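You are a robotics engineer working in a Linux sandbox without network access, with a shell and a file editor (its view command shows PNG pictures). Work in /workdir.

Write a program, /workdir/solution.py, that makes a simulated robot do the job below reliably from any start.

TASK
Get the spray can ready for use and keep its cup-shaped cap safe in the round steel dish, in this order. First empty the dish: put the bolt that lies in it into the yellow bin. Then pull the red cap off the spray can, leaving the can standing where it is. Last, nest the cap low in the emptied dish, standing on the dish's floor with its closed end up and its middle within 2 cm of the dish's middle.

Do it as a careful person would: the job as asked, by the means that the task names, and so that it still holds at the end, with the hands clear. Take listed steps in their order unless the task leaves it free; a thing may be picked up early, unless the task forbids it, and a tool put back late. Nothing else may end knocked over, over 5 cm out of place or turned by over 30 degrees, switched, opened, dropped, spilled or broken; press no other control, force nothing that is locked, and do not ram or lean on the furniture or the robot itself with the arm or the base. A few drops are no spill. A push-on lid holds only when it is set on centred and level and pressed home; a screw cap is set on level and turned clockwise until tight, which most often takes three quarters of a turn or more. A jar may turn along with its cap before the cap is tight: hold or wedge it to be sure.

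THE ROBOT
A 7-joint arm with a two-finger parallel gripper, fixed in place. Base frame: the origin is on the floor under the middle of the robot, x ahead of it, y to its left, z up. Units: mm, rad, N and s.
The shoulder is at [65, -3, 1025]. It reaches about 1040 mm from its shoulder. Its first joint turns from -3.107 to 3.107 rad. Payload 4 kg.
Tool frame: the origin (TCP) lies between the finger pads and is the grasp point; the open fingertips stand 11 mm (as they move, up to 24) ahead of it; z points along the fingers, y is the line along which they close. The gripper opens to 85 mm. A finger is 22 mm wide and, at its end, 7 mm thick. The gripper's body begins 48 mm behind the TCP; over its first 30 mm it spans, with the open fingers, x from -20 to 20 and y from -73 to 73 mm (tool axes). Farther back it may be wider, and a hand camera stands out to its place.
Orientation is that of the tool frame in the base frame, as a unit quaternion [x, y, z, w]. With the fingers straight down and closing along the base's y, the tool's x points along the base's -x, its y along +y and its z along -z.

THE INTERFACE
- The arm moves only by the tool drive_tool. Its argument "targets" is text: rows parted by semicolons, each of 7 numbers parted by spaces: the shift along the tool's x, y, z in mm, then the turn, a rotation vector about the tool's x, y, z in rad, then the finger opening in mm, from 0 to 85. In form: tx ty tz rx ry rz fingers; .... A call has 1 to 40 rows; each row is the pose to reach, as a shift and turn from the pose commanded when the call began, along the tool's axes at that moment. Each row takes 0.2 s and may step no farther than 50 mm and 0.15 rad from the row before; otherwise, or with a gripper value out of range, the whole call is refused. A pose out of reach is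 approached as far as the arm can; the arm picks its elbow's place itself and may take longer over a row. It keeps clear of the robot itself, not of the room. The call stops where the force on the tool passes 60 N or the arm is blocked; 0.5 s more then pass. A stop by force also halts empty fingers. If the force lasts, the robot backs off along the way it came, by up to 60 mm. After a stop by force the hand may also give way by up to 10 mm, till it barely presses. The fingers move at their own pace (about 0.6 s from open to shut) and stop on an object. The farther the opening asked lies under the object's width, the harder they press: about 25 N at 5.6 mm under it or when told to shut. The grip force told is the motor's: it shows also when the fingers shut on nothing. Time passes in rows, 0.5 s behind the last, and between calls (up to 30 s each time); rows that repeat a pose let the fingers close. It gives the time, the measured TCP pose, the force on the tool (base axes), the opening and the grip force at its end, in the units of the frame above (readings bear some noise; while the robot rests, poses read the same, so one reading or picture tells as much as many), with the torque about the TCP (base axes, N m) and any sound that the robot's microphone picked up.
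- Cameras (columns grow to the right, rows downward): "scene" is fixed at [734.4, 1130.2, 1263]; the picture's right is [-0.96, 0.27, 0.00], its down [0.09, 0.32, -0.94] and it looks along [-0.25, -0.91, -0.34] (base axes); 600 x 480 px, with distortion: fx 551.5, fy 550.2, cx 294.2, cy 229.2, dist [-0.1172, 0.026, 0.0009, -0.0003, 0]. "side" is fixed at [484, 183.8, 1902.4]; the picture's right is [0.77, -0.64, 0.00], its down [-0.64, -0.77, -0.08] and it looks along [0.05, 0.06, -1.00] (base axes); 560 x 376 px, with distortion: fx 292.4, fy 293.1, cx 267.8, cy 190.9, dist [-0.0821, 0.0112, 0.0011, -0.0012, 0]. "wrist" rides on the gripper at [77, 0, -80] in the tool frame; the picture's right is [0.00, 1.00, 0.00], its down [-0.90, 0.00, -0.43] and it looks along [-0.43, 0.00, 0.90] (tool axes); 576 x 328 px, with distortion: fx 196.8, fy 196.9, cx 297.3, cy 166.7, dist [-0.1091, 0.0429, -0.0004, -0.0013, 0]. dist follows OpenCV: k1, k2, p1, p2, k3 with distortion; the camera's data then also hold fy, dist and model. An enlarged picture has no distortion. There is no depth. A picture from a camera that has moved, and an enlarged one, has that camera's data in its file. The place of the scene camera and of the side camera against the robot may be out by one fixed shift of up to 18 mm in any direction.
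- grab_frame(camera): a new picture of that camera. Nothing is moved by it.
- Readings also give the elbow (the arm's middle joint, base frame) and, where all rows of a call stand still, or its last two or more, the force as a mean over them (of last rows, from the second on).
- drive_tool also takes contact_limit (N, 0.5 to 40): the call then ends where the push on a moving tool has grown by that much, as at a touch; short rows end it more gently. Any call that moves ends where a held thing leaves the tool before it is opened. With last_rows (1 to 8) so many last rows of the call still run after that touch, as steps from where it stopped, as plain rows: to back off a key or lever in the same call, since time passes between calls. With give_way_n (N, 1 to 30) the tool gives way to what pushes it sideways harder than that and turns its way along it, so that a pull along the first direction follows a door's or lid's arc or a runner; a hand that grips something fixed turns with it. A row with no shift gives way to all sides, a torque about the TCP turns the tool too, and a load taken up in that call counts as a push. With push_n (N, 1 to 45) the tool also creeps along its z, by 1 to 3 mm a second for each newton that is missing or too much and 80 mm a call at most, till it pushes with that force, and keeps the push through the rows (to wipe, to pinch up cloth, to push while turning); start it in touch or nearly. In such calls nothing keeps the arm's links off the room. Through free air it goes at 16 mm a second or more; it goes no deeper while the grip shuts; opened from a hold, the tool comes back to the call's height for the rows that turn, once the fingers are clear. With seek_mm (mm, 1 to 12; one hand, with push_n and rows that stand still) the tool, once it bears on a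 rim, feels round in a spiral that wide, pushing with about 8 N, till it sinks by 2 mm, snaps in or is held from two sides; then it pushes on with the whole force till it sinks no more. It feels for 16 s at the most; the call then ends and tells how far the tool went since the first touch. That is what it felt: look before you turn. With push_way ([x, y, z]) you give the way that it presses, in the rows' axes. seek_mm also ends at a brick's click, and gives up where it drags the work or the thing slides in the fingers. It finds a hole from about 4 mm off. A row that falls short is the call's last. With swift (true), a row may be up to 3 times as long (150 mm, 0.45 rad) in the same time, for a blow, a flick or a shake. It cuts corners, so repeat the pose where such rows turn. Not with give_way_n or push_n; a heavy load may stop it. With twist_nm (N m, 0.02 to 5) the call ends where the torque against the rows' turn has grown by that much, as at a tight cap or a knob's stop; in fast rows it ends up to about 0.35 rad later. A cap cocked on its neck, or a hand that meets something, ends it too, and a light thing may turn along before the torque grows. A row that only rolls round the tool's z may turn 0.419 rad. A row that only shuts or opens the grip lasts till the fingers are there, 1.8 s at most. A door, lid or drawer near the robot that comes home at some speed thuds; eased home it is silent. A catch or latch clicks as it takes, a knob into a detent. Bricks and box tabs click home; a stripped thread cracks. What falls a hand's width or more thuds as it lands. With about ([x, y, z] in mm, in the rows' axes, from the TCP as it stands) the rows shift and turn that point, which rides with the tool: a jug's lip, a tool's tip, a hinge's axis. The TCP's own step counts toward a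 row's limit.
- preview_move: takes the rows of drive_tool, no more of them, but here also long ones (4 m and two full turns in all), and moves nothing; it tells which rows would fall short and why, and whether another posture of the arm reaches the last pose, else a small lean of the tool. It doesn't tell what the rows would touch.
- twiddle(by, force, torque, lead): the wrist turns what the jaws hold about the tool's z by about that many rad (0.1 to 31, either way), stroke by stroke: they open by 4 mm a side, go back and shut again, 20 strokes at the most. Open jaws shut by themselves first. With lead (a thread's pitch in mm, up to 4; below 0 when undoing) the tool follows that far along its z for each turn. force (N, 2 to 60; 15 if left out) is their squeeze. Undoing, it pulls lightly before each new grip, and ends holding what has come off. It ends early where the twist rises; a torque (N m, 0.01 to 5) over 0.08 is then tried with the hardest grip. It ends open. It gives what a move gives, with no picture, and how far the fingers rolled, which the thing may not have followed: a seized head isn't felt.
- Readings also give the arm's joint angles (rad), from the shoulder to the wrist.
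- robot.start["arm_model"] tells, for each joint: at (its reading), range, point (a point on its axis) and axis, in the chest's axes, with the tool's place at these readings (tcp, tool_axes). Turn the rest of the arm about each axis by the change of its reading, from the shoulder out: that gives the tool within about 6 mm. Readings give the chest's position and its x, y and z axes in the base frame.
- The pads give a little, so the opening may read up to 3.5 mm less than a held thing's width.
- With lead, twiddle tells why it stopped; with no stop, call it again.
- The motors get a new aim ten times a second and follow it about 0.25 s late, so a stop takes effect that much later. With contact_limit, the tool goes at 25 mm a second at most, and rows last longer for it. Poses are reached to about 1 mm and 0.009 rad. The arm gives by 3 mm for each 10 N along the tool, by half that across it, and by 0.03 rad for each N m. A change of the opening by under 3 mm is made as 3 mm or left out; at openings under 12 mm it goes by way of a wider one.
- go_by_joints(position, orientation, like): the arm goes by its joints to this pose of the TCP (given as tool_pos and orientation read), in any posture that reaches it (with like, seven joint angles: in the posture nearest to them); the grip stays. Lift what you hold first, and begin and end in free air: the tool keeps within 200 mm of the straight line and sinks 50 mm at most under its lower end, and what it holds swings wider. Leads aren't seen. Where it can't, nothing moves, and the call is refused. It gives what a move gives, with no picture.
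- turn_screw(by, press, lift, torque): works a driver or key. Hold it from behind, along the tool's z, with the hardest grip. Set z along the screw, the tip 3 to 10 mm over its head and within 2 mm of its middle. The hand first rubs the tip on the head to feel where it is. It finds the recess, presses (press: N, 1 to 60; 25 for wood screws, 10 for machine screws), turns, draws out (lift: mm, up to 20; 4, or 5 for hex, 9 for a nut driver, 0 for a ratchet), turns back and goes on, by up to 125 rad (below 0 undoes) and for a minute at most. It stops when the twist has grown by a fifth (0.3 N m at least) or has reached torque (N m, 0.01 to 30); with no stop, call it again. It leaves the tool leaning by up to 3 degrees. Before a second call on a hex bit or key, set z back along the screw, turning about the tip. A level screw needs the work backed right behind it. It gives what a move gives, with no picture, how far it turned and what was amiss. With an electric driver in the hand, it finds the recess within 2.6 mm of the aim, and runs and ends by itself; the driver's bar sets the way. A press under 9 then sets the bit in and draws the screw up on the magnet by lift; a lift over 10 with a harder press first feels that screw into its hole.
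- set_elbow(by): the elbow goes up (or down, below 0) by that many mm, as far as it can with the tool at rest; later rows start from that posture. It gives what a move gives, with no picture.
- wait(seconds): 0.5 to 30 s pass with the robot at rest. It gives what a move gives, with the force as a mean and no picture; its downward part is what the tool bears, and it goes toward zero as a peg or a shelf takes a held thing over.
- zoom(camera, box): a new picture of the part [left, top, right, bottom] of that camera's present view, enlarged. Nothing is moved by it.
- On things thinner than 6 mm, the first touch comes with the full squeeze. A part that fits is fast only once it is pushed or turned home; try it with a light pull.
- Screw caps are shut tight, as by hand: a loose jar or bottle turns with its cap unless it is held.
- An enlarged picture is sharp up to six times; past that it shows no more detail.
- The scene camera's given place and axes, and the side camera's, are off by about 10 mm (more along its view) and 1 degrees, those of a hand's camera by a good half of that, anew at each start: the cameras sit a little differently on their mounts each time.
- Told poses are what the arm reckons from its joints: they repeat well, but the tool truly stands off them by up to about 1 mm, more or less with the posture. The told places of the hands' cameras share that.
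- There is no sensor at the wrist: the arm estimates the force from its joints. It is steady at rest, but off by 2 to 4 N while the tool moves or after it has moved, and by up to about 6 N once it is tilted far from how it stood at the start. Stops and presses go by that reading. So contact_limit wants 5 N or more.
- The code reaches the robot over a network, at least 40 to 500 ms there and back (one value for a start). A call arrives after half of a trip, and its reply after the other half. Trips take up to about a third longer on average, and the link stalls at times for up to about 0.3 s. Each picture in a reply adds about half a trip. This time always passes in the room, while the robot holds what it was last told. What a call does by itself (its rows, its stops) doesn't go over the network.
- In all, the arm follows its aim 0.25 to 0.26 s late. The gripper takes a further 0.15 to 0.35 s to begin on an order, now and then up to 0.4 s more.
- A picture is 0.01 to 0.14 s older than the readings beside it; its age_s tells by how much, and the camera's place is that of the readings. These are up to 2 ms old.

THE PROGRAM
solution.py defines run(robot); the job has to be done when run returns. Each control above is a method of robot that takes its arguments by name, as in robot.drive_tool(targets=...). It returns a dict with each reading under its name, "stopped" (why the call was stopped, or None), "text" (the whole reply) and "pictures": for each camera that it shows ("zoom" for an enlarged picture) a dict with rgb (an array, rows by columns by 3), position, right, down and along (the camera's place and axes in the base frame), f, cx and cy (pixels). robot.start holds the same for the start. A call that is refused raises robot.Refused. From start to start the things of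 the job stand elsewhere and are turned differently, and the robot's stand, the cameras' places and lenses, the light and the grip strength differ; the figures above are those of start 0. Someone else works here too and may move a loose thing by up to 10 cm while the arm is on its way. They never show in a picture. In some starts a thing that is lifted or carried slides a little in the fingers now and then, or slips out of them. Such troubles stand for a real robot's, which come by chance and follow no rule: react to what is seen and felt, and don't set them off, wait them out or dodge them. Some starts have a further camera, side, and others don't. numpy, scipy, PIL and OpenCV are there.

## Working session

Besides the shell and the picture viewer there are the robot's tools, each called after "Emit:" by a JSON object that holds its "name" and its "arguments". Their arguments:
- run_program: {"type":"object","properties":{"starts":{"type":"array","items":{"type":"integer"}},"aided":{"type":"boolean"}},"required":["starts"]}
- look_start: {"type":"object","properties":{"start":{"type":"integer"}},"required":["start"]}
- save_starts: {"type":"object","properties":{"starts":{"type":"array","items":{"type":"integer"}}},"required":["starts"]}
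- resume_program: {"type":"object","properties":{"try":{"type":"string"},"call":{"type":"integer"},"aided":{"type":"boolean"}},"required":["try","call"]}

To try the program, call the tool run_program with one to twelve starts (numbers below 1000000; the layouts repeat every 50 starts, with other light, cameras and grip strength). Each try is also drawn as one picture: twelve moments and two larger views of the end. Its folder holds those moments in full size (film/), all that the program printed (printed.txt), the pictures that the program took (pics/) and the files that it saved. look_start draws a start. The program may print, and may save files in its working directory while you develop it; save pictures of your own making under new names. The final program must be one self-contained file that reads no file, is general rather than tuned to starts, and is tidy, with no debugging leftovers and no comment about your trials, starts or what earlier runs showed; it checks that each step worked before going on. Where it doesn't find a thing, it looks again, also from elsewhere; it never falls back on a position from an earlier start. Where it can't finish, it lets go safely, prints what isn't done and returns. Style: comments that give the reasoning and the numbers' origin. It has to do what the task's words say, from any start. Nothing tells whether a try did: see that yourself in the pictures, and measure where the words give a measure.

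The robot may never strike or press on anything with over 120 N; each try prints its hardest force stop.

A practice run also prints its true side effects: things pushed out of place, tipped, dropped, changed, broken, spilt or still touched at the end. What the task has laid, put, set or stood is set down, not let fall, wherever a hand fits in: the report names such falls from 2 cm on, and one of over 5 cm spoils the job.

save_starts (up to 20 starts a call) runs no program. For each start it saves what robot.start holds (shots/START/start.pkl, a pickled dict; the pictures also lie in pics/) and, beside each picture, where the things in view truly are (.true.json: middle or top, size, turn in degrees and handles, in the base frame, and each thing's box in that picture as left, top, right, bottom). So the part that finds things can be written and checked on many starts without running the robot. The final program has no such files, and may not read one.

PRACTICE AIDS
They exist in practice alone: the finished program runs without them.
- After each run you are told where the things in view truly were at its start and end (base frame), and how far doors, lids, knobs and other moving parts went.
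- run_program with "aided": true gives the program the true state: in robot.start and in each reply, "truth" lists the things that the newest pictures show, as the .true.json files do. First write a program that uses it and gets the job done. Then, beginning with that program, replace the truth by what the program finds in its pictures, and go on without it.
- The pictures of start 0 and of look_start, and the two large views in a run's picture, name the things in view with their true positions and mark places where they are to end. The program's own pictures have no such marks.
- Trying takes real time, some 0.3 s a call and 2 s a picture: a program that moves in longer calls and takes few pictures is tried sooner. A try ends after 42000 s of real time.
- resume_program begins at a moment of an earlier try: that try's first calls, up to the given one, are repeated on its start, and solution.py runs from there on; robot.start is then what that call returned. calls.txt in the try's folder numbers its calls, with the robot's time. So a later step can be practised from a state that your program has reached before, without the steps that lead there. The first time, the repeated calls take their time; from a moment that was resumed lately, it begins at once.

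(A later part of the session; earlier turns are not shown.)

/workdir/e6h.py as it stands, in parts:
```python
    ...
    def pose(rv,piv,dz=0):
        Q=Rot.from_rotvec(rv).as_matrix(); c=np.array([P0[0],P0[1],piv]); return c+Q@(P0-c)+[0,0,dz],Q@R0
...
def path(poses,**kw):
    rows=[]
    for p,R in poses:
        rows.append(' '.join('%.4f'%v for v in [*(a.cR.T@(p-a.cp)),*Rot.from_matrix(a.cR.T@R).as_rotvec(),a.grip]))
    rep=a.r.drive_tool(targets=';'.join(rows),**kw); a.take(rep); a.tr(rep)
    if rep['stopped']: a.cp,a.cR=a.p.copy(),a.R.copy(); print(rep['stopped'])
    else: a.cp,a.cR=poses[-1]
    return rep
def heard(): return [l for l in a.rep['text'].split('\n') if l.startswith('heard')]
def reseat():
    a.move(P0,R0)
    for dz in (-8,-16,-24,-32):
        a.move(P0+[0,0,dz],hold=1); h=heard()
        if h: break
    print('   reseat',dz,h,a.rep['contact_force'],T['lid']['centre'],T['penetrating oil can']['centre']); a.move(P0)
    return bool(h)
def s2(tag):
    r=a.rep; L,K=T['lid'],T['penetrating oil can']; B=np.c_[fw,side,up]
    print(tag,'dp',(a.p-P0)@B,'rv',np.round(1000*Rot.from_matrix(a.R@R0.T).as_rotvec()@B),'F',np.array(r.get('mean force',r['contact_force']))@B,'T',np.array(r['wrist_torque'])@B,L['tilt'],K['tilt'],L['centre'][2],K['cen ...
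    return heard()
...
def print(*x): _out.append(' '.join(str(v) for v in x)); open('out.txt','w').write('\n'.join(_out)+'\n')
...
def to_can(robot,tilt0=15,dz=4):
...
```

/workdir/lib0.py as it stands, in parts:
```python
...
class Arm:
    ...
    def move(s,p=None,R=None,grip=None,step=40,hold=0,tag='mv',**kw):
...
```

```bash
cd /workdir && for k in 4 1 5; do echo == $k; cut -c1-150 runs/022_start$k/out.txt | sed -n 3,50p; done; python3 -c "
import json
for t in json.load(open('shots/4/pics/000_scene.true.json'))['things'] if isinstance(json.load(open('shots/4/pics/000_scene.true.json')),dict) else json.load(open('shots/4/pics/000_scene.true.json')): print(t)
" 2>&1 | head -20; ls shots/4 shots/4/pics
```

```text
== 4
start dp [-0.03 -0.14  0.  ] rv [ 5. -4.  2.] F [1.53 1.02 1.54] T [ 0.39 -0.21  0.26] 0 0 933.0 861.0 65.5 20.1  
  k 0 dp [-0.07 -0.27 -0.1 ] rv [ 4. -2.  2.] F [1.77 0.79 1.06] T [ 0.32 -0.17  0.25] 0 0 933.0 861.0 65.5 19.7  
  k 1 dp [-0.29 -0.29  0.3 ] rv [-26.  -0.   0.] F [ 1.19  2.48 -0.3 ] T [ 0.87 -0.28  0.19] 1 1 934.0 862.0 65.5 20.4  
  k 2 dp [-0.06 -0.86  1.  ] rv [-46.  -2.   2.] F [ 2.25 -0.62  1.6 ] T [ 0.68 -0.27  0.09] 3 3 934.0 862.0 65.5 19.8  
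  k 3 dp [-0.24  0.79  2.2 ] rv [-75.   3.   1.] F [0.44 0.62 4.1 ] T [ 0.65 -0.22  0.23] 4 4 935.0 863.0 65.5 19.7  
  k 4 dp [0.08 0.64 2.6 ] rv [-101.   -0.    1.] F [2.57 0.39 3.4 ] T [ 0.64 -0.28  0.11] 6 6 935.0 864.0 65.5 19.7  
  k 5 dp [ 0.21 -0.34  3.  ] rv [-129.    1.    3.] F [ 1.35 -1.64  4.4 ] T [ 0.65 -0.07  0.01] 7 7 936.0 864.0 65.5 20.0  
  k 6 dp [ 0.77 -0.12  3.2 ] rv [-166.   -1.    5.] F [ 1.21 -1.02  3.8 ] T [ 0.51 -0.25  0.08] 9 9 936.0 865.0 65.5 19.4  
RESULT seam -11 0 False 6
start dp [-0.17 -0.1  -0.1 ] rv [-0.  0. -1.] F [ 1.2   0.59 -0.86] T [ 0.45 -0.01  0.19] 0 0 933.0 861.0 65.5 19.4  
  k 0 dp [-0.24 -0.38 -0.2 ] rv [-1.  2. -1.] F [-0.55  0.72  2.6 ] T [ 0.39 -0.04  0.18] 0 0 933.0 861.0 65.5 20.0  
  k 1 dp [-0.1  1.7  0.5] rv [16.  3. -3.] F [0.52 1.25 2.1 ] T [-0.18 -0.31  0.06] 1 1 933.0 861.0 65.5 20.2  
  k 2 dp [0.82 3.66 0.8 ] rv [40.  3. -8.] F [0.69 1.94 5.2 ] T [-0.79 -0.14 -0.09] 2 2 934.0 862.0 65.5 20.2  
  k 3 dp [1.16 3.87 1.6 ] rv [68.  5. -4.] F [2.88 3.15 3.8 ] T [-0.43 -0.33  0.19] 3 3 935.0 863.0 65.5 19.3  
  k 4 dp [1.11 1.26 1.9 ] rv [107.  10.  -4.] F [0.58 4.45 6.2 ] T [ 0.09 -0.01  0.19] 5 3 935.0 862.0 65.5 20.1 ['heard: pop'] 
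RESULT seam -11 -3 True 4
   reseat -16 ['heard: snap'] [2.5, 0.4, 10.5] [616.0, 332.0, 933.0] [616.0, 332.0, 861.0]
start dp [-0.46 -0.4  -0.2 ] rv [-1.  0.  1.] F [ 2.29  0.42 -0.94] T [ 0.21 -0.23  0.17] 0 0 933.0 861.0 65.5 20.0  
  k 0 dp [-0.1  -0.41 -0.2 ] rv [ 0.  5. -0.] F [-0.21  0.92  6.6 ] T [ 0.26 -0.37  0.16] 0 0 933.0 861.0 65.5 19.4  
  k 1 dp [0.59 1.53 0.2 ] rv [15.  7. -3.] F [-0.66  2.05  6.6 ] T [-0.17 -0.24  0.14] 1 1 933.0 861.0 65.5 20.1  
  k 2 dp [1.53 3.27 0.6 ] rv [33.  3. -5.] F [-0.74  4.11  8.3 ] T [-0.55 -0.08  0.17] 2 2 934.0 862.0 65.5 19.4  
  k 3 dp [0.82 0.96 0.5 ] rv [75. 11. -5.] F [-0.95  3.87  6.5 ] T [-0.09  0.04  0.13] 3 1 934.0 861.0 65.9 20.1 ['heard: pop'] 
RESULT seam -11 -6 True 3
   reseat -16 ['heard: snap'] [0.8, -0.7, 14.4] [616.0, 328.0, 933.0] [616.0, 328.0, 861.0]
start dp [-0.65 -0.28 -0.1 ] rv [-5. -1.  1.] F [ 0.89  0.07 -1.77] T [0.04 0.06 0.03] 0 0 933.0 861.0 65.5 19.5  
  k 0 dp [ 0.29 -0.29  0.1 ] rv [-4.  6. -1.] F [-4.11  1.37 12.4 ] T [ 0.08 -0.08  0.18] 0 0 933.0 861.0 65.5 19.5  
  k 1 dp [0.85 1.69 0.5 ] rv [13.  8. -9.] F [-2.16  0.67 10.2 ] T [-0.55 -0.27  0.02] 1 1 933.0 861.0 65.5 20.1  
  k 2 dp [1.64 3.46 0.8 ] rv [29. 11. -5.] F [-1.06  3.1  13.9 ] T [-0.77 -0.45 -0.02] 2 2 934.0 862.0 65.5 20.0  
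  k 3 dp [2.17 2.02 1.8 ] rv [72. 12. -3.] F [-1.09  3.9  10.9 ] T [-0.14 -0.1   0.12] 4 1 935.0 862.0 65.5 19.8 ['heard: pop'] 
RESULT seam -11 -10 True 3
   reseat -32 ['heard: snap'] [-2.2, -2.8, 20.6] [621.0, 323.0, 933.0] [621.0, 323.0, 861.0]
== 1
start dp [-0.19 -0.41  0.6 ] rv [-1.  1.  0.] F [1.2  0.07 1.66] T [-0.25 -0.02  0.02] 0 0 933.0 861.0 66.0 26.9  
  k 0 dp [-0.19 -0.41  0.6 ] rv [-1.  1.  0.] F [ 1.22 -0.96  2.69] T [-0.24 -0.02  0.02] 0 0 933.0 861.0 66.0 26.6  
  k 1 dp [-0.04  1.5   0.9 ] rv [13. -0. -3.] F [1.54 2.24 3.3 ] T [-0.54 -0.16 -0.05] 1 1 933.0 861.0 66.0 26.1  
  k 2 dp [0.36 1.31 1.7 ] rv [40. -2. -7.] F [1.38 2.76 4.2 ] T [-0.54 -0.2  -0.02] 2 2 934.0 862.0 66.0 26.2  
  k 3 dp [0.16 2.05 2.6 ] rv [75.  2. -7.] F [0.02 2.7  5.2 ] T [-0.75 -0.18 -0.06] 4 4 935.0 863.0 66.0 26.1  
  k 4 dp [0.7  0.56 3.1 ] rv [101.   1.  -2.] F [2.49 2.49 5.6 ] T [-0.8  -0.34  0.15] 6 6 935.0 864.0 66.0 26.2  
  k 5 dp [0.64 0.64 3.6 ] rv [133.   1.  -2.] F [0.79 4.46 6.1 ] T [-0.52 -0.26  0.14] 8 7 936.0 864.0 66.0 26.5  
  k 6 dp [0.68 1.56 3.9 ] rv [158.   2.  -3.] F [1.12 4.21 6.  ] T [-0.57 -0.18  0.04] 9 9 936.0 865.0 66.0 26.5  
RESULT seam -11 0 False 6
start dp [-0.23 -0.19  0.5 ] rv [4. 1. 3.] F [ 0.15 -0.98  1.05] T [-0.09  0.02  0.06] 0 0 933.0 861.0 66.0 26.6  
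  k 0 dp [-0.33 -0.39  0.5 ] rv [1. 2. 2.] F [-0.77 -1.12  5.1 ] T [-0.14 -0.01  0.04] 0 0 933.0 861.0 66.0 26.7  
  k 1 dp [ 0.17 -1.66  0.7 ] rv [-11.  -0.   1.] F [ 0.03 -2.28  7.9 ] T [ 0.37 -0.15  0.01] 1 1 933.0 861.0 66.0 26.9  
  k 2 dp [ 0.62 -2.06  1.4 ] rv [-36.   6.  -0.] F [ 1.26 -3.35  8.  ] T [ 0.53 -0.32 -0.09] 2 2 934.0 862.0 66.0 26.3  
  k 3 dp [ 0.87 -2.38  1.9 ] rv [-57.   3.   4.] F [ 0.3  -2.95  7.6 ] T [ 0.93 -0.06 -0.08] 3 3 934.0 862.0 66.0 27.0  
  k 4 dp [ 1.01 -2.39  2.7 ] rv [-95.   3.   1.] F [ 1.57 -4.38  7.7 ] T [ 0.67 -0.15 -0.21] 5 5 935.0 863.0 66.0 26.4  
  k 5 dp [ 1.05 -3.25  3.2 ] rv [-117.    6.   -1.] F [ 1.46 -4.08  8.5 ] T [ 0.85 -0.17 -0.26] 7 6 936.0 864.0 66.0 26.6  
  k 6 dp [ 1.1  -2.19  3.5 ] rv [-148.    6.    4.] F [ 1.66 -3.53  9.9 ] T [ 0.81 -0.28 -0.08] 8 8 936.0 865.0 65.5 26.1  
RESULT seam -11 -3 False 6
start dp [0.44 0.09 0.3 ] rv [-0. -1.  2.] F [ 1.45  0.64 -0.67] T [-0.02 -0.09  0.03] 0 0 933.0 861.0 66.0 26.8  
  k 0 dp [0.58 0.08 0.4 ] rv [-0. -1.  2.] F [-1.36  1.22  8.7 ] T [ 0.14 -0.31  0.02] 0 0 933.0 861.0 66.0 26.8  
  k 1 dp [0.92 0.61 0.5 ] rv [ 7. -0. -1.] F [-0.46  1.55  9.9 ] T [-0.52 -0.46  0.01] 0 0 933.0 861.0 66.0 26.0  
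  k 2 dp [1.04 2.87 1.1 ] rv [26.  2. -7.] F [-0.49  2.55 10.3 ] T [-1.33 -0.42 -0.07] 1 1 934.0 861.0 66.0 26.5  
  k 3 dp [1.79 1.93 1.2 ] rv [62.  8. -6.] F [ 1.21  1.21 10.7 ] T [-0.69 -0.26 -0.04] 3 1 934.0 861.0 65.5 26.4 ['heard: pop'] 
RESULT seam -11 -6 True 3
   reseat -8 ['heard: snap'] [-0.8, -0.1, 13.4] [468.0, 320.0, 933.0] [468.0, 321.0, 861.0]
start dp [-0.55  0.2  -0.4 ] rv [-5.  0.  1.] F [ 1.19 -0.87 -0.3 ] T [-0.3  -0.04  0.06] 0 0 933.0 861.0 66.8 26.5  
  k 0 dp [-0.28  0.03 -0.3 ] rv [-5.  2. -0.] F [-3.85 -1.27 15.3 ] T [-0.45 -0.29  0.04] 0 0 933.0 861.0 66.5 26.5  
  k 1 dp [0.69 1.7  0.  ] rv [ 7.  6. -7.] F [ 0.36  0.03 13.8 ] T [-1.   -0.57 -0.1 ] 1 1 933.0 861.0 66.5 25.9  
  k 2 dp [1.48 3.6  0.7 ] rv [29. 11. -6.] F [-0.04  1.5  13.6 ] T [-1.21 -0.36 -0.19] 2 2 934.0 862.0 66.5 26.1  
  k 3 dp [2.03 5.32 0.9 ] rv [ 54.  14. -11.] F [ 0.06  4.9  12.7 ] T [-1.35 -0.19 -0.14] 3 2 934.0 862.0 66.5 26.1  
  k 4 dp [1.97 2.34 2.  ] rv [91. 16. -6.] F [-2.    3.64 19.2 ] T [-0.87 -0.06 -0.02] 4 1 935.0 861.0 66.0 25.8 ['heard: pop'] 
RESULT seam -11 -10 True 4
   reseat -8 ['heard: snap'] [-1.2, -0.8, 11.6] [468.0, 320.0, 933.0] [468.0, 320.0, 861.0]
== 5
start dp [ 0.14 -0.33  0.7 ] rv [ 4. -4. -2.] F [-2.48 -2.25  0.51] T [-0.16  0.42  0.23] 0 0 933.0 861.0 67.6 31.5  
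  k 0 dp [ 0.2  -0.25  0.7 ] rv [ 4. -4. -2.] F [-2.83 -2.64  0.3 ] T [-0.15  0.42  0.24] 0 0 933.0 861.0 67.6 30.9  
  k 1 dp [ 0.22 -0.02  1.1 ] rv [-20.  -3.   0.] F [-1.9  -2.94  2.5 ] T [0.08 0.28 0.11] 1 1 934.0 861.0 67.2 31.2  
  k 2 dp [-0.19 -0.11  1.8 ] rv [-48.   2.   1.] F [-1.39 -3.99  2.5 ] T [0.03 0.3  0.11] 3 3 934.0 862.0 67.2 30.8  
  k 3 dp [-0.2  -1.78  3.2 ] rv [-79.   4.   2.] F [-1.42 -5.51  3.4 ] T [0.05 0.13 0.11] 4 4 935.0 863.0 66.5 27.3  
  k 4 dp [-0.36  1.66  4.2 ] rv [-114.    4.    3.] F [-1.63 -2.52  5.2 ] T [-0.2   0.31 -0.05] 6 3 936.0 862.0 66.0 27.5 ['heard: pop'] 
RESULT seam -11 0 True 4
   reseat -24 ['heard: snap'] [-6.2, -4.7, 20.6] [427.0, 564.0, 933.0] [427.0, 564.0, 861.0]
start dp [-0.13 -0.39  1.7 ] rv [3. 5. 1.] F [-3.46 -1.62  2.07] T [0.06 0.64 0.14] 0 0 933.0 861.0 65.5 31.5  
  k 0 dp [ 0.01 -0.36  1.7 ] rv [3. 5. 3.] F [-5.39 -1.16  6.9 ] T [0.07 0.51 0.16] 0 0 933.0 861.0 65.5 31.7  
  k 1 dp [0.32 1.22 2.2 ] rv [16.  3.  0.] F [-4.11 -1.39  7.8 ] T [-0.59  0.25  0.08] 1 1 933.0 861.0 65.5 32.2  
  k 2 dp [0.34 3.11 2.4 ] rv [35.  3. -4.] F [-2.11  0.41  6.7 ] T [-1.09  0.17  0.09] 2 2 934.0 862.0 65.5 32.2  
  k 3 dp [0.67 5.64 3.3 ] rv [54.  2. -6.] F [-2.4   2.74  8.5 ] T [-1.16  0.05 -0.02] 3 3 934.0 862.0 65.5 32.4  
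  k 4 dp [0.93 4.76 3.9 ] rv [89.  5. -7.] F [-1.78  2.58  7.6 ] T [-0.95  0.16  0.05] 5 5 935.0 863.0 65.5 32.1  
  k 5 dp [0.83 4.23 4.8 ] rv [122.   8.  -5.] F [-1.2  2.2  7.7] T [-0.92  0.19  0.04] 7 7 936.0 864.0 65.5 32.1  
  k 6 dp [0.64 4.11 5.2 ] rv [151.   5.  -2.] F [-2.76  2.74  9.  ] T [-0.99  0.16 -0.03] 8 8 936.0 865.0 65.5 32.3  
RESULT seam -11 -3 False 6
start dp [-0.05 -0.44  1.4 ] rv [-1.  0.  3.] F [-2.42 -2.07  1.73] T [-0.05  0.45  0.13] 0 0 933.0 861.0 65.5 31.8  
  k 0 dp [ 0.01 -0.36  1.4 ] rv [-1.  0.  3.] F [-2.78 -3.2   9.3 ] T [-0.26  0.29  0.07] 0 0 933.0 861.0 65.5 31.2  
  k 1 dp [0.4  1.17 1.9 ] rv [11.  2.  1.] F [-3.89 -1.77 10.6 ] T [-0.69  0.31  0.1 ] 1 1 933.0 861.0 65.5 31.8  
  k 2 dp [0.47 3.86 2.5 ] rv [32. -0. -2.] F [-4.28  0.38 10.7 ] T [-1.06  0.27  0.08] 2 2 934.0 862.0 65.5 31.9  
  k 3 dp [0.11 5.88 3.  ] rv [48.  4. -4.] F [-4.69  1.96 10.5 ] T [-1.3   0.27  0.01] 3 3 934.0 862.0 65.5 31.5  
  k 4 dp [1.08 5.73 3.8 ] rv [86.  6. -7.] F [-3.26  3.06 12.6 ] T [-1.31  0.25  0.06] 5 5 935.0 863.0 65.5 31.5  
  k 5 dp [1.58 5.76 4.4 ] rv [116.   7.  -5.] F [-2.76  2.74 12.2 ] T [-1.26  0.24  0.11] 7 6 936.0 864.0 65.5 31.1  
  k 6 dp [1.81 5.74 4.9 ] rv [148.   8.  -7.] F [-1.76  3.17 12.5 ] T [-1.19  0.39  0.  ] 8 8 936.0 865.0 65.5 31.5  
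RESULT seam -11 -6 False 6
start dp [-0.09  0.41  1.4 ] rv [ 2. -1. -4.] F [-1.3  -1.73  1.56] T [-0.19  0.23  0.13] 0 0 933.0 861.0 65.5 32.3  
  k 0 dp [0.33 0.5  1.4 ] rv [ 1.  1. -4.] F [-4.6  -2.51 13.2 ] T [-0.19 -0.09  0.09] 0 0 933.0 861.0 65.5 32.1  
  k 1 dp [0.86 1.7  1.9 ] rv [10.  2. -5.] F [-3.78 -1.61 15.4 ] T [-0.64 -0.11  0.11] 1 1 933.0 861.0 65.5 31.4  
  k 2 dp [0.9  3.23 2.5 ] rv [23.  4. -6.] F [-2.6   1.32 14.2 ] T [-0.89 -0.14  0.11] 1 1 934.0 861.0 65.5 31.8  
  k 3 dp [0.88 6.34 3.1 ] rv [47.  1. -5.] F [-3.65  1.17 15.8 ] T [-1.51 -0.13 -0.02] 3 2 934.0 862.0 65.5 31.2  
  k 4 dp [0.97 8.31 3.2 ] rv [62.  4. -9.] F [-4.55  4.01 15.3 ] T [-1.82 -0.02 -0.05] 3 3 934.0 863.0 65.5 31.6  
  k 5 dp [1.95 1.72 4.3 ] rv [125.  16.  -6.] F [-2.87 -1.12 15.3 ] T [-0.99  0.26 -0.02] 6 0 936.0 861.0 66.0 31.7 ['heard: pop'] 
RESULT seam -11 -10 True 5
   reseat -24 ['heard: snap'] [-6.1, -0.1, 17.7] [427.0, 565.0, 933.0] [427.0, 565.0, 861.0]
{'name': 'bolt', 'centre': [585.0, 200.0, 803.0], 'size': [58.0, 20.0, 17.0], 'yaw': -90.0, 'tilt': 0, 'foot_top_z': [794.0, 811.0], 'box': [328, 405, 368, 432]}
{'name': 'parts bin', 'centre': [567.0, -165.0, 842.0], 'size': [150.0, 235.0, 125.0], 'yaw': 30.0, 'tilt': 0, 'foot_top_z': [780.0, 905.0], 'handles': [[624.0, -264.0, 845.0]], 'box': [110, 242, 269, 357]}
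{'name': 'penetrating oil can', 'centre': [613.0, 336.0, 861.0], 'size': [66.0, 66.0, 162.0], 'yaw': 2.0, 'tilt': 0, 'foot_top_z': [780.0, 941.0], 'box': [392, 402, 462, 489]}
{'name': 'lid', 'centre': [613.0, 336.0, 933.0], 'size': [66.0, 66.0, 46.0], 'yaw': 2.0, 'tilt': 0, 'foot_top_z': [910.0, 956.0], 'box': [401, 352, 468, 424]}
{'name': 'parts dish', 'top': [585.0, 200.0, 794.0], 'size': [94.0, 94.0], 'yaw': -90.0}
shots/4:
pics
start.pkl

shots/4/pics:
000_scene.json
000_scene.png
000_scene.true.json
000_side.json
000_side.png
000_side.true.json
000_wrist.json
000_wrist.png
000_wrist.true.json
```

```bash
cd /workdir && cat > e7.py <<'EOF'
KAN='penetrating oil can'
def Rdir():
    o=R0[:,0]*[1,1,0]; return o/np.linalg.norm(o)
def grip_at(z,out=0,g=0):
    global P0
    a.move(grip=85,hold=2)
    C=np.array(T['lid']['centre']); C[2]=z; a.move(C-Rdir()*out,R0,hold=1); a.move(grip=g,hold=3); P0=a.cp.copy()
def fix():
    global P0
    grip_at(941); P0=np.r_[T[KAN]['centre'][:2],941]; ok=reseat(); return ok
def zfor(d,out):
    t=np.arccos(-R0[2,2]); v=max((out*np.sin(t)-17.7)/np.cos(t),(-11-out*np.cos(t))/max(np.sin(t),1e-3))
    return 910-d-v
def trial(name,C0,d,out,dz,g=0,amp=.24,drag=0):
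    grip_at(zfor(d,out),out,g); s2('start '+name); sg=1 if (np.array(T[KAN]['centre'])-C0)@side>0 else -1
    G=a.rep['grasp_force']; f0=a.rep['contact_force'][2]
    def q(t,dz=dz):
        p,R=pose(fw*sg*t,920,dz); return p-sg*side*drag*t/amp,R
    steps=[0]+list(np.arange(0.04,amp+.01,.04)); prev=None
    for k,t in enumerate(steps):
        path([q(0),q(0)] if k==0 else [q(t-.03),q(t-.02),q(t-.01),q(t)]); h=s2(f'  k {k}')
        if k==0: P=a.rep['contact_force'][2]-f0
        if h or a.rep['stopped']: break
    print('RESULT',name,'G %.0f P %.0f'%(G,P),'POP' if h else '---',k,'tilt',T[KAN]['tilt'],a.rep['stopped'] or '')
    path([q(t,0),q(t/2,0),q(0,0)]); hh=heard()
    if hh: print('RESULT back',hh)
    a.move(grip=85,hold=2); hh2=heard(); s2('  open')
    if T[KAN]['tilt']>20: raise SystemExit
    if (h or hh or hh2) and 'snap' not in str(hh):
        if not fix(): print('RESULT noreseat'); raise SystemExit
def run(robot):
    to_can(robot,35); C0=np.array(T['lid']['centre'])
    try:
        for out in (5,12):
            for dz in (-8,-15,-24):
                trial(f'o{out} dz{dz}',C0,7,out,dz)
            trial(f'o{out} dz-15 soft',C0,7,out,-15,g=63.5)
    except SystemExit: pass
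    a.move(grip=85,hold=2)
EOF
cat lib0.py e6h.py e7.py > solution.py
```

```text
(no output)
```

Emit:
{"name": "run_program", "arguments": {"starts": [0,1,2,3,4,5], "aided": true}}

```text
start 0: the program ran to its end; ended at 57 s after 39 calls; force stops 0; side effects: none; picture: runs/023_start0/film.png
truly, at the start (base frame, mm): bolt middle [585.0, 250.0, 803.0], turned -90.0 degrees; parts bin middle [567.0, 26.0, 842.0], turned 123.0 degrees; penetrating oil can middle [620.0, 684.0, 861.0], turned -120.0 degrees; lid middle [620.0, 684.0, 933.0], turned -120.0 degrees; parts dish top [585.0, 250.0, 794.0], turned -90.0 degrees
truly, at the end (base frame, mm): bolt middle [585.0, 250.0, 803.0], turned -90.0 degrees; parts bin middle [567.0, 26.0, 842.0], turned 123.0 degrees; penetrating oil can middle [620.0, 680.0, 861.0], turned -118.0 degrees; lid middle [620.0, 680.0, 933.0], turned -118.0 degrees; parts dish top [585.0, 250.0, 794.0], turned -90.0 degrees; nipple tray middle [605.0, 970.0, 788.0], turned -90.0 degrees

start 1: the program ran to its end; ended at 38 s after 26 calls; force stops 0; side effects: none; picture: runs/023_start1/film.png
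truly, at the start (base frame, mm): bolt middle [535.0, 150.0, 803.0], turned -90.0 degrees; parts bin middle [462.0, -274.0, 842.0], turned 1.0 degrees; penetrating oil can middle [466.0, 323.0, 861.0], turned 41.0 degrees; lid middle [466.0, 323.0, 933.0], turned 41.0 degrees; parts dish top [535.0, 150.0, 794.0], turned -90.0 degrees
truly, at the end (base frame, mm): bolt middle [535.0, 150.0, 803.0], turned -90.0 degrees; parts bin middle [462.0, -274.0, 842.0], turned 1.0 degrees; penetrating oil can middle [462.0, 332.0, 861.0], turned 53.0 degrees; lid middle [461.0, 332.0, 932.0], turned 53.0 degrees; parts dish top [535.0, 150.0, 794.0], turned -90.0 degrees; steel parts dish middle [535.0, 150.0, 801.0], turned -90.0 degrees

start 2: the program ran to its end; ended at 53 s after 38 calls; force stops 0; side effects: none; picture: runs/023_start2/film.png
truly, at the start (base frame, mm): bolt middle [585.0, 200.0, 803.0], turned -90.0 degrees; parts bin middle [621.0, -24.0, 842.0], turned -179.0 degrees; penetrating oil can middle [604.0, 631.0, 861.0], turned -163.0 degrees; lid middle [604.0, 631.0, 933.0], turned -163.0 degrees; parts dish top [585.0, 200.0, 794.0], turned -90.0 degrees
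truly, at the end (base frame, mm): bolt middle [585.0, 200.0, 803.0], turned -90.0 degrees; parts bin middle [621.0, -24.0, 842.0], turned -179.0 degrees; penetrating oil can middle [602.0, 623.0, 861.0], turned -161.0 degrees; lid middle [603.0, 623.0, 932.0], turned -162.0 degrees; parts dish top [585.0, 200.0, 794.0], turned -90.0 degrees; nipple tray middle [605.0, 920.0, 788.0], turned -90.0 degrees

start 3: the program ran to its end; ended at 55 s after 39 calls; force stops 0; side effects: none; picture: runs/023_start3/film.png
truly, at the start (base frame, mm): bolt middle [535.0, 150.0, 803.0], turned -90.0 degrees; parts bin middle [500.0, -91.0, 842.0], turned 98.0 degrees; penetrating oil can middle [511.0, 511.0, 861.0], turned 131.0 degrees; lid middle [511.0, 511.0, 933.0], turned 131.0 degrees; parts dish top [535.0, 150.0, 794.0], turned -90.0 degrees; steel parts dish middle [535.0, 150.0, 801.0], turned -90.0 degrees
truly, at the end (base frame, mm): bolt middle [535.0, 150.0, 803.0], turned -90.0 degrees; parts bin middle [500.0, -91.0, 842.0], turned 98.0 degrees; penetrating oil can middle [510.0, 500.0, 861.0], turned 129.0 degrees; lid middle [510.0, 500.0, 932.0], turned 127.0 degrees; parts dish top [535.0, 150.0, 794.0], turned -90.0 degrees; steel parts dish middle [535.0, 150.0, 801.0], turned -90.0 degrees; nipple tray middle [555.0, 870.0, 788.0], turned -90.0 degrees

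start 4: the program ran to its end; ended at 38 s after 25 calls; force stops 0; side effects: lubricant can/cap is still touched; picture: runs/023_start4/film.png
truly, at the start (base frame, mm): bolt middle [585.0, 200.0, 803.0], turned -90.0 degrees; parts bin middle [567.0, -165.0, 842.0], turned 30.0 degrees; penetrating oil can middle [613.0, 336.0, 861.0], turned 2.0 degrees; lid middle [613.0, 336.0, 933.0], turned 2.0 degrees; parts dish top [585.0, 200.0, 794.0], turned -90.0 degrees
truly, at the end (base frame, mm): bolt middle [585.0, 200.0, 803.0], turned -90.0 degrees; parts bin middle [567.0, -165.0, 842.0], turned 30.0 degrees; penetrating oil can middle [602.0, 346.0, 861.0], turned 0.0 degrees; lid middle [603.0, 346.0, 933.0], turned -1.0 degrees; parts dish top [585.0, 200.0, 794.0], turned -90.0 degrees; steel parts dish middle [585.0, 200.0, 801.0], turned -90.0 degrees

start 5: the program ran to its end; ended at 48 s after 26 calls; force stops 0; side effects: none; picture: runs/023_start5/film.png
truly, at the start (base frame, mm): bolt middle [485.0, 200.0, 803.0], turned -90.0 degrees; parts bin middle [450.0, -66.0, 842.0], turned -141.0 degrees; penetrating oil can middle [426.0, 566.0, 861.0], turned -36.0 degrees; lid middle [426.0, 566.0, 933.0], turned -36.0 degrees; parts dish top [485.0, 200.0, 794.0], turned -90.0 degrees
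truly, at the end (base frame, mm): bolt middle [485.0, 200.0, 803.0], turned -90.0 degrees; parts bin middle [450.0, -66.0, 842.0], turned -141.0 degrees; penetrating oil can middle [428.0, 570.0, 861.0], turned -45.0 degrees; lid middle [428.0, 570.0, 932.0], turned -44.0 degrees; parts dish top [485.0, 200.0, 794.0], turned -90.0 degrees; nipple tray middle [505.0, 920.0, 788.0], turned -90.0 degrees; steel parts dish middle [485.0, 200.0, 801.0], turned -90.0 degrees
```

```bash
cd /workdir && grep RESULT runs/023_*/out.txt | cut -c10-15,31-
```

```text
start0 o5 dz-8 G 25 P 7 --- 6 tilt 11 
start0 o5 dz-15 G 25 P 6 POP 4 tilt 6 
start0 noreseat
start1 o5 dz-8 G 27 P 12 POP 3 tilt 2 
start1 noreseat
start2 o5 dz-8 G 39 P 7 --- 6 tilt 11 
start2 o5 dz-15 G 39 P 12 POP 3 tilt 2 
start2 noreseat
start3 o5 dz-8 G 42 P 9 --- 6 tilt 11 
start3 o5 dz-15 G 43 P 18 POP 4 tilt 3 
start3 noreseat
start4 o5 dz-8 G 20 P 9 POP 2 tilt 1 
start4 noreseat
start5 o5 dz-8 G 32 P 9 POP 3 tilt 4 
start5 noreseat
```

```bash
cd /workdir && for k in 0 1 3 4; do echo == $k; cut -c1-160 runs/023_start$k/out.txt; done
```

```text
== 0
tilt 45.0 64.8 24.6 [0.899, 1.033, 0.038, 0.808, -0.049, 0.515, 0.021]
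base dp [-0.44  0.1   0.4 ] rv [-1.  2. -3.] F [-1.61  1.02  0.12] T [ 0.18  0.41 -0.06] 0 0 933.0 861.0 64.8 24.6  
start o5 dz-8 dp [-0.15  0.34  0.17] rv [0. 1. 4.] F [-1.42  0.11 -0.47] T [ 0.21  0.33 -0.06] 0 0 933.0 861.0 65.1 25.2  
  k 0 dp [-0.26  0.68  0.27] rv [1. 7. 3.] F [-3.55  0.71  5.9 ] T [ 0.19  0.15 -0.05] 0 0 933.0 861.0 65.1 24.8  
  k 1 dp [0.42 2.46 0.57] rv [18. 13. -5.] F [-1.64  1.47  5.6 ] T [-0.41  0.16 -0.21] 1 1 933.0 861.0 65.1 24.9  
  k 2 dp [1.11 4.09 1.07] rv [57. 13. -1.] F [-1.83  1.24  6.8 ] T [-0.61  0.31 -0.26] 3 3 934.0 862.0 65.1 25.0  
  k 3 dp [1.38 4.26 2.07] rv [94.  9. -5.] F [-0.15  2.19  6.  ] T [-0.57  0.13 -0.24] 5 5 935.0 863.0 65.1 24.8  
  k 4 dp [1.98 3.89 2.57] rv [142.  14.  -2.] F [-2.24  1.84  7.5 ] T [-0.47  0.2  -0.28] 7 7 936.0 864.0 65.7 24.8  
  k 5 dp [2.1  4.83 2.97] rv [180.  11.  -2.] F [-1.74  1.82  6.3 ] T [-0.45  0.45 -0.24] 9 9 936.0 865.0 65.7 24.6  
  k 6 dp [1.51 6.47 2.97] rv [215.  19.  -8.] F [-1.56  1.41  7.3 ] T [-0.66  0.35 -0.39] 11 11 936.0 866.0 65.7 24.1  
RESULT o5 dz-8 G 25 P 7 --- 6 tilt 11 
  open dp [-0.02 -0.29 -0.03] rv [-2. -1.  0.] F [-1.51 -0.46  0.25] T [ 0.25  0.29 -0.06] 0 0 933.0 861.0 84.9 0.0  
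start o5 dz-15 dp [ 0.11 -0.13 -0.63] rv [-1. -2.  0.] F [-0.52 -1.46  0.83] T [ 0.    0.05 -0.34] 0 0 934.0 861.0 65.1 24.7  
  k 0 dp [ 1.13  0.32 -1.33] rv [ 0. 10.  1.] F [-4.93 -0.49  7.6 ] T [ 0.13  0.15 -0.22] 0 0 933.0 861.0 65.1 24.8  
  k 1 dp [ 1.79  3.02 -0.93] rv [22. 16. -1.] F [-2.61 -0.19  7.6 ] T [-0.55  0.13 -0.37] 1 1 933.0 861.0 65.1 25.1  
  k 2 dp [ 2.54  4.73 -0.53] rv [53. 17. -1.] F [-2.83  2.06  8.2 ] T [-0.68  0.2  -0.26] 2 2 934.0 862.0 65.1 24.9  
  k 3 dp [2.68 4.74 0.17] rv [95. 21. -3.] F [-2.32  3.32  7.1 ] T [-0.51  0.44 -0.17] 4 4 935.0 863.0 65.7 24.4  
  k 4 dp [2.49 5.93 0.07] rv [129.  20.  -2.] F [-1.91  2.72  7.  ] T [-0.72  0.28 -0.34] 6 6 935.0 864.0 65.7 25.0 ['heard: pop'] 
RESULT o5 dz-15 G 25 P 6 POP 4 tilt 6 
  open dp [-0.42  0.17 -0.03] rv [-0.  1.  6.] F [-0.76 -1.19 -0.73] T [ 0.13  0.06 -0.41] 0 0 933.0 861.0 84.9 0.1 ['heard: snap'] 
   reseat -32 [] [-2.4, -2.6, 15.6] [621.0, 681.0, 933.0] [621.0, 680.0, 861.0]
RESULT noreseat
== 1
tilt 35.0 65.5 26.5 [0.461, 0.332, -0.26, 2.087, 0.653, 0.147, -0.625]
base dp [-0.22 -0.05  0.8 ] rv [0. 3. 1.] F [ 2.63 -0.45  1.16] T [-0.23 -0.11 -0.05] 0 0 933.0 861.0 65.5 26.5  
start o5 dz-8 dp [-0.5  -0.16  0.29] rv [-1.  2. -1.] F [ 1.96 -0.49 -0.11] T [-0.13 -0.14 -0.04] 0 0 933.0 861.0 66.0 26.6  
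  k 0 dp [ 0.33 -0.39  0.39] rv [-1. 14.  0.] F [-1.95  0.36 12.2 ] T [-0.28  0.01 -0.09] 0 0 933.0 861.0 66.0 26.5  
  k 1 dp [ 1.22 -1.35  0.29] rv [-24.  13.   6.] F [-0.16 -0.76 13.2 ] T [ 0.22 -0.18 -0.01] 1 1 933.0 861.0 66.0 26.6  
  k 2 dp [ 1.59 -3.74 -0.21] rv [-57.  17.   5.] F [ 0.65 -1.14 12.9 ] T [ 0.58 -0.23 -0.01] 2 2 934.0 862.0 66.5 27.2  
  k 3 dp [ 1.55 -4.02 -1.01] rv [-86.  18.   5.] F [ 3.24 -2.15 11.2 ] T [ 0.76 -0.34 -0.1 ] 2 2 933.0 862.0 66.5 26.6 ['heard: pop'] 
RESULT o5 dz-8 G 27 P 12 POP 3 tilt 2 
  open dp [ 0.41  0.31 -0.21] rv [-1.  2. -1.] F [ 2.81 -0.93 -1.44] T [-0.35 -0.07 -0.14] 0 0 932.0 861.0 85.2 0.0 ['heard: snap'] 
   reseat -32 [] [-3.1, -1.5, 30.1] [460.0, 328.0, 932.0] [460.0, 327.0, 861.0]
RESULT noreseat
== 3
tilt 35.0 65.2 42.5 [0.695, 0.637, -0.244, 1.546, 0.401, 0.382, -0.33]
base dp [-0.44  0.26 -0.3 ] rv [-1.  2. -2.] F [ 0.75 -1.62  0.19] T [-0.13 -0.23 -0.05] 0 0 933.0 861.0 65.2 42.5  
start o5 dz-8 dp [0.24 0.2  0.09] rv [-3.  0. -4.] F [ 0.01 -1.78  0.56] T [-0.26 -0.21 -0.06] 0 0 933.0 861.0 65.2 42.5  
  k 0 dp [ 0.37  0.35 -0.01] rv [-2.  8. -2.] F [-2.42 -0.93  9.6 ] T [-0.29 -0.39 -0.14] 0 0 933.0 861.0 65.2 42.2  
  k 1 dp [ 1.57 -2.98  0.89] rv [-28.  16.   5.] F [-1.23 -1.85 10.  ] T [ 0.27 -0.22  0.02] 2 2 934.0 862.0 65.2 42.1  
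  k 2 dp [ 2.04 -5.92  1.19] rv [-50.  16.   7.] F [ 0.35 -4.44  9.1 ] T [ 0.67 -0.12  0.09] 3 3 934.0 862.0 65.2 42.5  
  k 3 dp [ 2.37 -6.75  1.89] rv [-94.  17.   8.] F [ 0.45 -6.14  9.5 ] T [0.55 0.06 0.01] 5 5 935.0 863.0 65.2 42.6  
  k 4 dp [ 2.28 -7.47  2.39] rv [-129.   20.    5.] F [ 0.82 -5.26 10.8 ] T [ 0.65 -0.14  0.05] 7 7 936.0 864.0 65.2 42.3  
  k 5 dp [ 2.84 -7.43  2.89] rv [-175.   16.    5.] F [ 0.2  -5.51 10.6 ] T [0.51 0.   0.01] 9 9 936.0 865.0 65.5 42.4  
  k 6 dp [ 2.92 -7.5   3.19] rv [-210.   18.    4.] F [ 1.39 -6.43 10.3 ] T [ 0.58 -0.02 -0.02] 11 11 936.0 866.0 65.5 42.6  
RESULT o5 dz-8 G 42 P 9 --- 6 tilt 11 
  open dp [ 0.04 -0.03  0.09] rv [-3. -4. -2.] F [ 0.47 -0.68  0.48] T [-0.1  -0.13 -0.01] 0 0 933.0 861.0 85.1 0.0  
start o5 dz-15 dp [0.02 0.4  0.29] rv [-3. -2. -2.] F [ 1.06 -1.93  0.  ] T [-0.22 -0.17 -0.05] 0 0 933.0 861.0 65.2 42.9  
  k 0 dp [1.3  0.19 0.69] rv [-5. 14. -2.] F [-5.73 -1.21 18.  ] T [-0.37 -0.28 -0.01] 1 1 933.0 861.0 65.2 42.1  
  k 1 dp [1.84 2.92 0.49] rv [21. 18. -3.] F [-3.12  0.09 17.3 ] T [-0.91 -0.33 -0.14] 1 1 934.0 861.0 65.2 42.5  
  k 2 dp [2.31 4.51 0.29] rv [47. 20. -8.] F [-3.66  0.69 16.1 ] T [-1.19 -0.39 -0.23] 2 2 934.0 862.0 65.5 42.3  
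  k 3 dp [2.48 7.42 0.49] rv [79. 19. -5.] F [-0.98  3.27 16.  ] T [-1.54 -0.47 -0.1 ] 3 3 934.0 862.0 65.5 42.5  
  k 4 dp [ 2.77  8.5  -0.41] rv [112.  17.  -3.] F [-0.34  4.3  15.5 ] T [-1.62 -0.45 -0.07] 4 3 934.0 863.0 65.5 42.4 ['heard: pop'] 
RESULT o5 dz-15 G 43 P 18 POP 4 tilt 3 
  open dp [-0.05  0.32 -0.11] rv [0. 0. 2.] F [ 1.05 -2.02  0.11] T [-0.34 -0.3  -0.16] 0 0 932.0 861.0 84.8 0.1 ['heard: snap'] 
   reseat -32 [] [-4.9, -5.5, 35.0] [515.0, 506.0, 933.0] [514.0, 504.0, 862.0]
RESULT noreseat
== 4
tilt 35.0 65.2 19.8 [0.414, 0.565, -0.199, 1.676, 0.36, 0.311, -0.312]
base dp [-0.13 -0.55 -0.2 ] rv [-0.  3. -2.] F [ 0.7   1.22 -0.09] T [0.07 0.01 0.31] 0 0 933.0 861.0 65.2 19.8  
start o5 dz-8 dp [-0.11 -0.65  0.09] rv [-2. -2.  1.] F [1.76 1.33 2.86] T [ 0.32 -0.35  0.37] 0 0 933.0 861.0 65.5 19.5  
  k 0 dp [ 0.59 -0.45  0.39] rv [0. 5. 0.] F [-2.96  2.18 12.2 ] T [ 0.4  -0.24  0.36] 1 1 933.0 861.0 65.5 19.6  
  k 1 dp [ 1.05 -2.17 -0.01] rv [-31.   8.   1.] F [-0.29  2.4  10.8 ] T [ 0.73 -0.27  0.5 ] 1 1 933.0 861.0 65.5 19.3  
  k 2 dp [ 1.33 -2.82 -0.51] rv [-62.  12.  -1.] F [-1.38  1.5   8.  ] T [0.91 0.18 0.51] 2 1 933.0 861.0 65.9 19.4 ['heard: pop'] 
RESULT o5 dz-8 G 20 P 9 POP 2 tilt 1 
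  open dp [-0.25 -0.03 -0.11] rv [ 1. -1. -4.] F [1.86 3.6  1.  ] T [ 0.28 -0.11  0.42] 0 0 932.0 861.0 85.1 0.1 ['heard: snap'] 
   reseat -32 [] [-2.4, -4.3, 20.9] [611.0, 340.0, 932.0] [610.0, 340.0, 861.0]
RESULT noreseat
```

```bash
cd /workdir && cat > e7.py <<'EOF'
KAN='penetrating oil can'
snd=[]
_mv=Arm.take
def take(s,rep):
    _mv(s,rep); snd.extend(l[7:] for l in rep.get('text','').split('\n') if l.startswith('heard'))
Arm.take=take
def loose(): 
    s=' '.join(snd); return s.rfind('pop')>s.rfind('snap')
def Rdir():
    o=R0[:,0]*[1,1,0]; return o/np.linalg.norm(o)
def grip_at(z,out=0,g=0):
    global P0
    a.move(grip=85,hold=2)
    C=np.array(T['lid']['centre']); C[2]=z; a.move(C-Rdir()*out,R0,hold=1); a.move(grip=g,hold=3); P0=a.cp.copy()
def zfor(d,out):
    t=np.arccos(-R0[2,2]); v=max((out*np.sin(t)-17.7)/np.cos(t),(-11-out*np.cos(t))/max(np.sin(t),1e-3))
    return 910-d-v
def trial(name,C0,d,out,dz,var,g=0,amp=.2,drag=0):
    global P0
    snd.clear()
    grip_at(zfor(d,out),out,g); s2('start '+name); sg=1 if (np.array(T[KAN]['centre'])-C0)@side>0 else -1
    G=a.rep['grasp_force']; f0=a.rep['contact_force'][2]
    def q(t,dz=dz):
        p,R=pose(fw*sg*t,920,dz); return p-sg*side*drag*t/amp,R
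    steps=[0]+list(np.arange(0.04,amp+.01,.04)); prev=None
    for k,t in enumerate(steps):
        path([q(0),q(0)] if k==0 else [q(t-.03),q(t-.02),q(t-.01),q(t)]); h=s2(f'  k {k}')
        if k==0: P=a.rep['contact_force'][2]-f0
        if h or a.rep['stopped']: break
    res=[name,'G %.0f P %.0f'%(G,P),'POP' if h else '---',k,'tilt',T[KAN]['tilt'],a.rep['stopped'] or '']
    if h and var==2: t+=.08; path([q(t-.06),q(t-.04),q(t-.02),q(t)]); s2('  more')
    if h and var==3:
        path([q(t,0),q(t,5),q(t,10),q(t,15)]); s2('  lift'); res+=['can z',T[KAN]['centre'][2]]
    if h: path([q(t,0),q(t,0)]); s2('  relax')
    else: path([q(t,0),q(t/2,0),q(0,0)])
    res+=[str(snd)]; a.move(grip=85,hold=4); s2('  open'); res+=[str(snd),T['lid']['centre'][2],T['lid']['tilt']]
    if T[KAN]['tilt']>20: print('RESULT tipped',*res); raise SystemExit
    if loose():
        a.move(P0+[0,0,10],R0); grip_at(940); a.move(P0+[0,0,10],hold=2); res+=['lifted',T['lid']['centre'][2],T[KAN]['centre'][2],str(snd)]
        P0=np.r_[T[KAN]['centre'][:2],940]; a.move(P0+[0,0,10]); reseat()
    print('RESULT',*res)
    if loose(): print('RESULT noreseat'); raise SystemExit
def run(robot):
    to_can(robot,35); C0=np.array(T['lid']['centre'])
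    try:
        for out in (5,12):
            for var in (1,2,3):
                trial(f'o{out} v{var}',C0,7,out,-16,var)
    except SystemExit: pass
    a.move(grip=85,hold=2)
EOF
cat lib0.py e6h.py e7.py > solution.py
```

```text
(no output)
```

Emit:
{"name": "run_program", "arguments": {"starts": [0,1,2,3,4,5], "aided": true}}

```text
start 0: the program ran to its end; ended at 150 s after 115 calls; force stops 0; side effects: none; picture: runs/024_start0/film.png
truly, at the start (base frame, mm): bolt middle [585.0, 250.0, 803.0], turned -90.0 degrees; parts bin middle [567.0, 26.0, 842.0], turned 123.0 degrees; penetrating oil can middle [620.0, 684.0, 861.0], turned -120.0 degrees; lid middle [620.0, 684.0, 933.0], turned -120.0 degrees; parts dish top [585.0, 250.0, 794.0], turned -90.0 degrees
truly, at the end (base frame, mm): bolt middle [585.0, 250.0, 803.0], turned -90.0 degrees; parts bin middle [567.0, 26.0, 842.0], turned 123.0 degrees; penetrating oil can middle [621.0, 663.0, 861.0], turned -118.0 degrees; lid middle [612.0, 669.0, 934.0], turned -103.0 degrees; parts dish top [585.0, 250.0, 794.0], turned -90.0 degrees; nipple tray middle [605.0, 970.0, 788.0], turned -90.0 degrees; steel parts dish middle [585.0, 250.0, 801.0], turned -90.0 degrees

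start 1: the program ran to its end; ended at 47 s after 31 calls; force stops 0; side effects: none; picture: runs/024_start1/film.png
truly, at the start (base frame, mm): bolt middle [535.0, 150.0, 803.0], turned -90.0 degrees; parts bin middle [462.0, -274.0, 842.0], turned 1.0 degrees; penetrating oil can middle [466.0, 323.0, 861.0], turned 41.0 degrees; lid middle [466.0, 323.0, 933.0], turned 41.0 degrees; parts dish top [535.0, 150.0, 794.0], turned -90.0 degrees
truly, at the end (base frame, mm): bolt middle [535.0, 150.0, 803.0], turned -90.0 degrees; parts bin middle [462.0, -274.0, 842.0], turned 1.0 degrees; penetrating oil can middle [473.0, 306.0, 861.0], turned 51.0 degrees; lid middle [473.0, 306.0, 934.0], turned 46.0 degrees; parts dish top [535.0, 150.0, 794.0], turned -90.0 degrees; steel parts dish middle [535.0, 150.0, 801.0], turned -90.0 degrees

start 2: the program ran to its end; ended at 72 s after 52 calls; force stops 0; side effects: lubricant can/cap is still touched; picture: runs/024_start2/film.png
truly, at the start (base frame, mm): bolt middle [585.0, 200.0, 803.0], turned -90.0 degrees; parts bin middle [621.0, -24.0, 842.0], turned -179.0 degrees; penetrating oil can middle [604.0, 631.0, 861.0], turned -163.0 degrees; lid middle [604.0, 631.0, 933.0], turned -163.0 degrees; parts dish top [585.0, 200.0, 794.0], turned -90.0 degrees
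truly, at the end (base frame, mm): bolt middle [585.0, 200.0, 803.0], turned -90.0 degrees; parts bin middle [621.0, -24.0, 842.0], turned -179.0 degrees; penetrating oil can middle [582.0, 640.0, 861.0], turned -163.0 degrees; lid middle [595.0, 631.0, 934.0], turned -158.0 degrees; parts dish top [585.0, 200.0, 794.0], turned -90.0 degrees; nipple tray middle [605.0, 920.0, 788.0], turned -90.0 degrees

start 3: the program ran to its end; ended at 96 s after 72 calls; force stops 0; side effects: none; picture: runs/024_start3/film.png
truly, at the start (base frame, mm): bolt middle [535.0, 150.0, 803.0], turned -90.0 degrees; parts bin middle [500.0, -91.0, 842.0], turned 98.0 degrees; penetrating oil can middle [511.0, 511.0, 861.0], turned 131.0 degrees; lid middle [511.0, 511.0, 933.0], turned 131.0 degrees; parts dish top [535.0, 150.0, 794.0], turned -90.0 degrees; steel parts dish middle [535.0, 150.0, 801.0], turned -90.0 degrees
truly, at the end (base frame, mm): bolt middle [535.0, 150.0, 803.0], turned -90.0 degrees; parts bin middle [500.0, -91.0, 842.0], turned 98.0 degrees; penetrating oil can middle [511.0, 521.0, 861.0], turned 151.0 degrees; lid middle [527.0, 535.0, 932.0], turned 148.0 degrees; parts dish top [535.0, 150.0, 794.0], turned -90.0 degrees; nipple tray middle [555.0, 870.0, 788.0], turned -90.0 degrees; steel parts dish middle [535.0, 150.0, 801.0], turned -90.0 degrees

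start 4: the program ran to its end; ended at 71 s after 51 calls; force stops 0; side effects: none; picture: runs/024_start4/film.png
truly, at the start (base frame, mm): bolt middle [585.0, 200.0, 803.0], turned -90.0 degrees; parts bin middle [567.0, -165.0, 842.0], turned 30.0 degrees; penetrating oil can middle [613.0, 336.0, 861.0], turned 2.0 degrees; lid middle [613.0, 336.0, 933.0], turned 2.0 degrees; parts dish top [585.0, 200.0, 794.0], turned -90.0 degrees
truly, at the end (base frame, mm): bolt middle [585.0, 200.0, 803.0], turned -90.0 degrees; parts bin middle [567.0, -165.0, 842.0], turned 30.0 degrees; penetrating oil can middle [606.0, 319.0, 861.0], turned -11.0 degrees; lid middle [607.0, 319.0, 934.0], turned -36.0 degrees; parts dish top [585.0, 200.0, 794.0], turned -90.0 degrees; steel parts dish middle [585.0, 200.0, 801.0], turned -90.0 degrees

start 5: the program ran to its end; ended at 149 s after 83 calls; force stops 0; side effects: lubricant can/cap is still touched; picture: runs/024_start5/film.png
truly, at the start (base frame, mm): bolt middle [485.0, 200.0, 803.0], turned -90.0 degrees; parts bin middle [450.0, -66.0, 842.0], turned -141.0 degrees; penetrating oil can middle [426.0, 566.0, 861.0], turned -36.0 degrees; lid middle [426.0, 566.0, 933.0], turned -36.0 degrees; parts dish top [485.0, 200.0, 794.0], turned -90.0 degrees
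truly, at the end (base frame, mm): bolt middle [485.0, 200.0, 803.0], turned -90.0 degrees; parts bin middle [450.0, -66.0, 842.0], turned -141.0 degrees; penetrating oil can middle [404.0, 557.0, 861.0], turned -52.0 degrees; lid middle [419.0, 547.0, 933.0], turned -46.0 degrees; parts dish top [485.0, 200.0, 794.0], turned -90.0 degrees; steel parts dish middle [485.0, 200.0, 801.0], turned -90.0 degrees; nipple tray middle [505.0, 920.0, 788.0], turned -90.0 degrees
```

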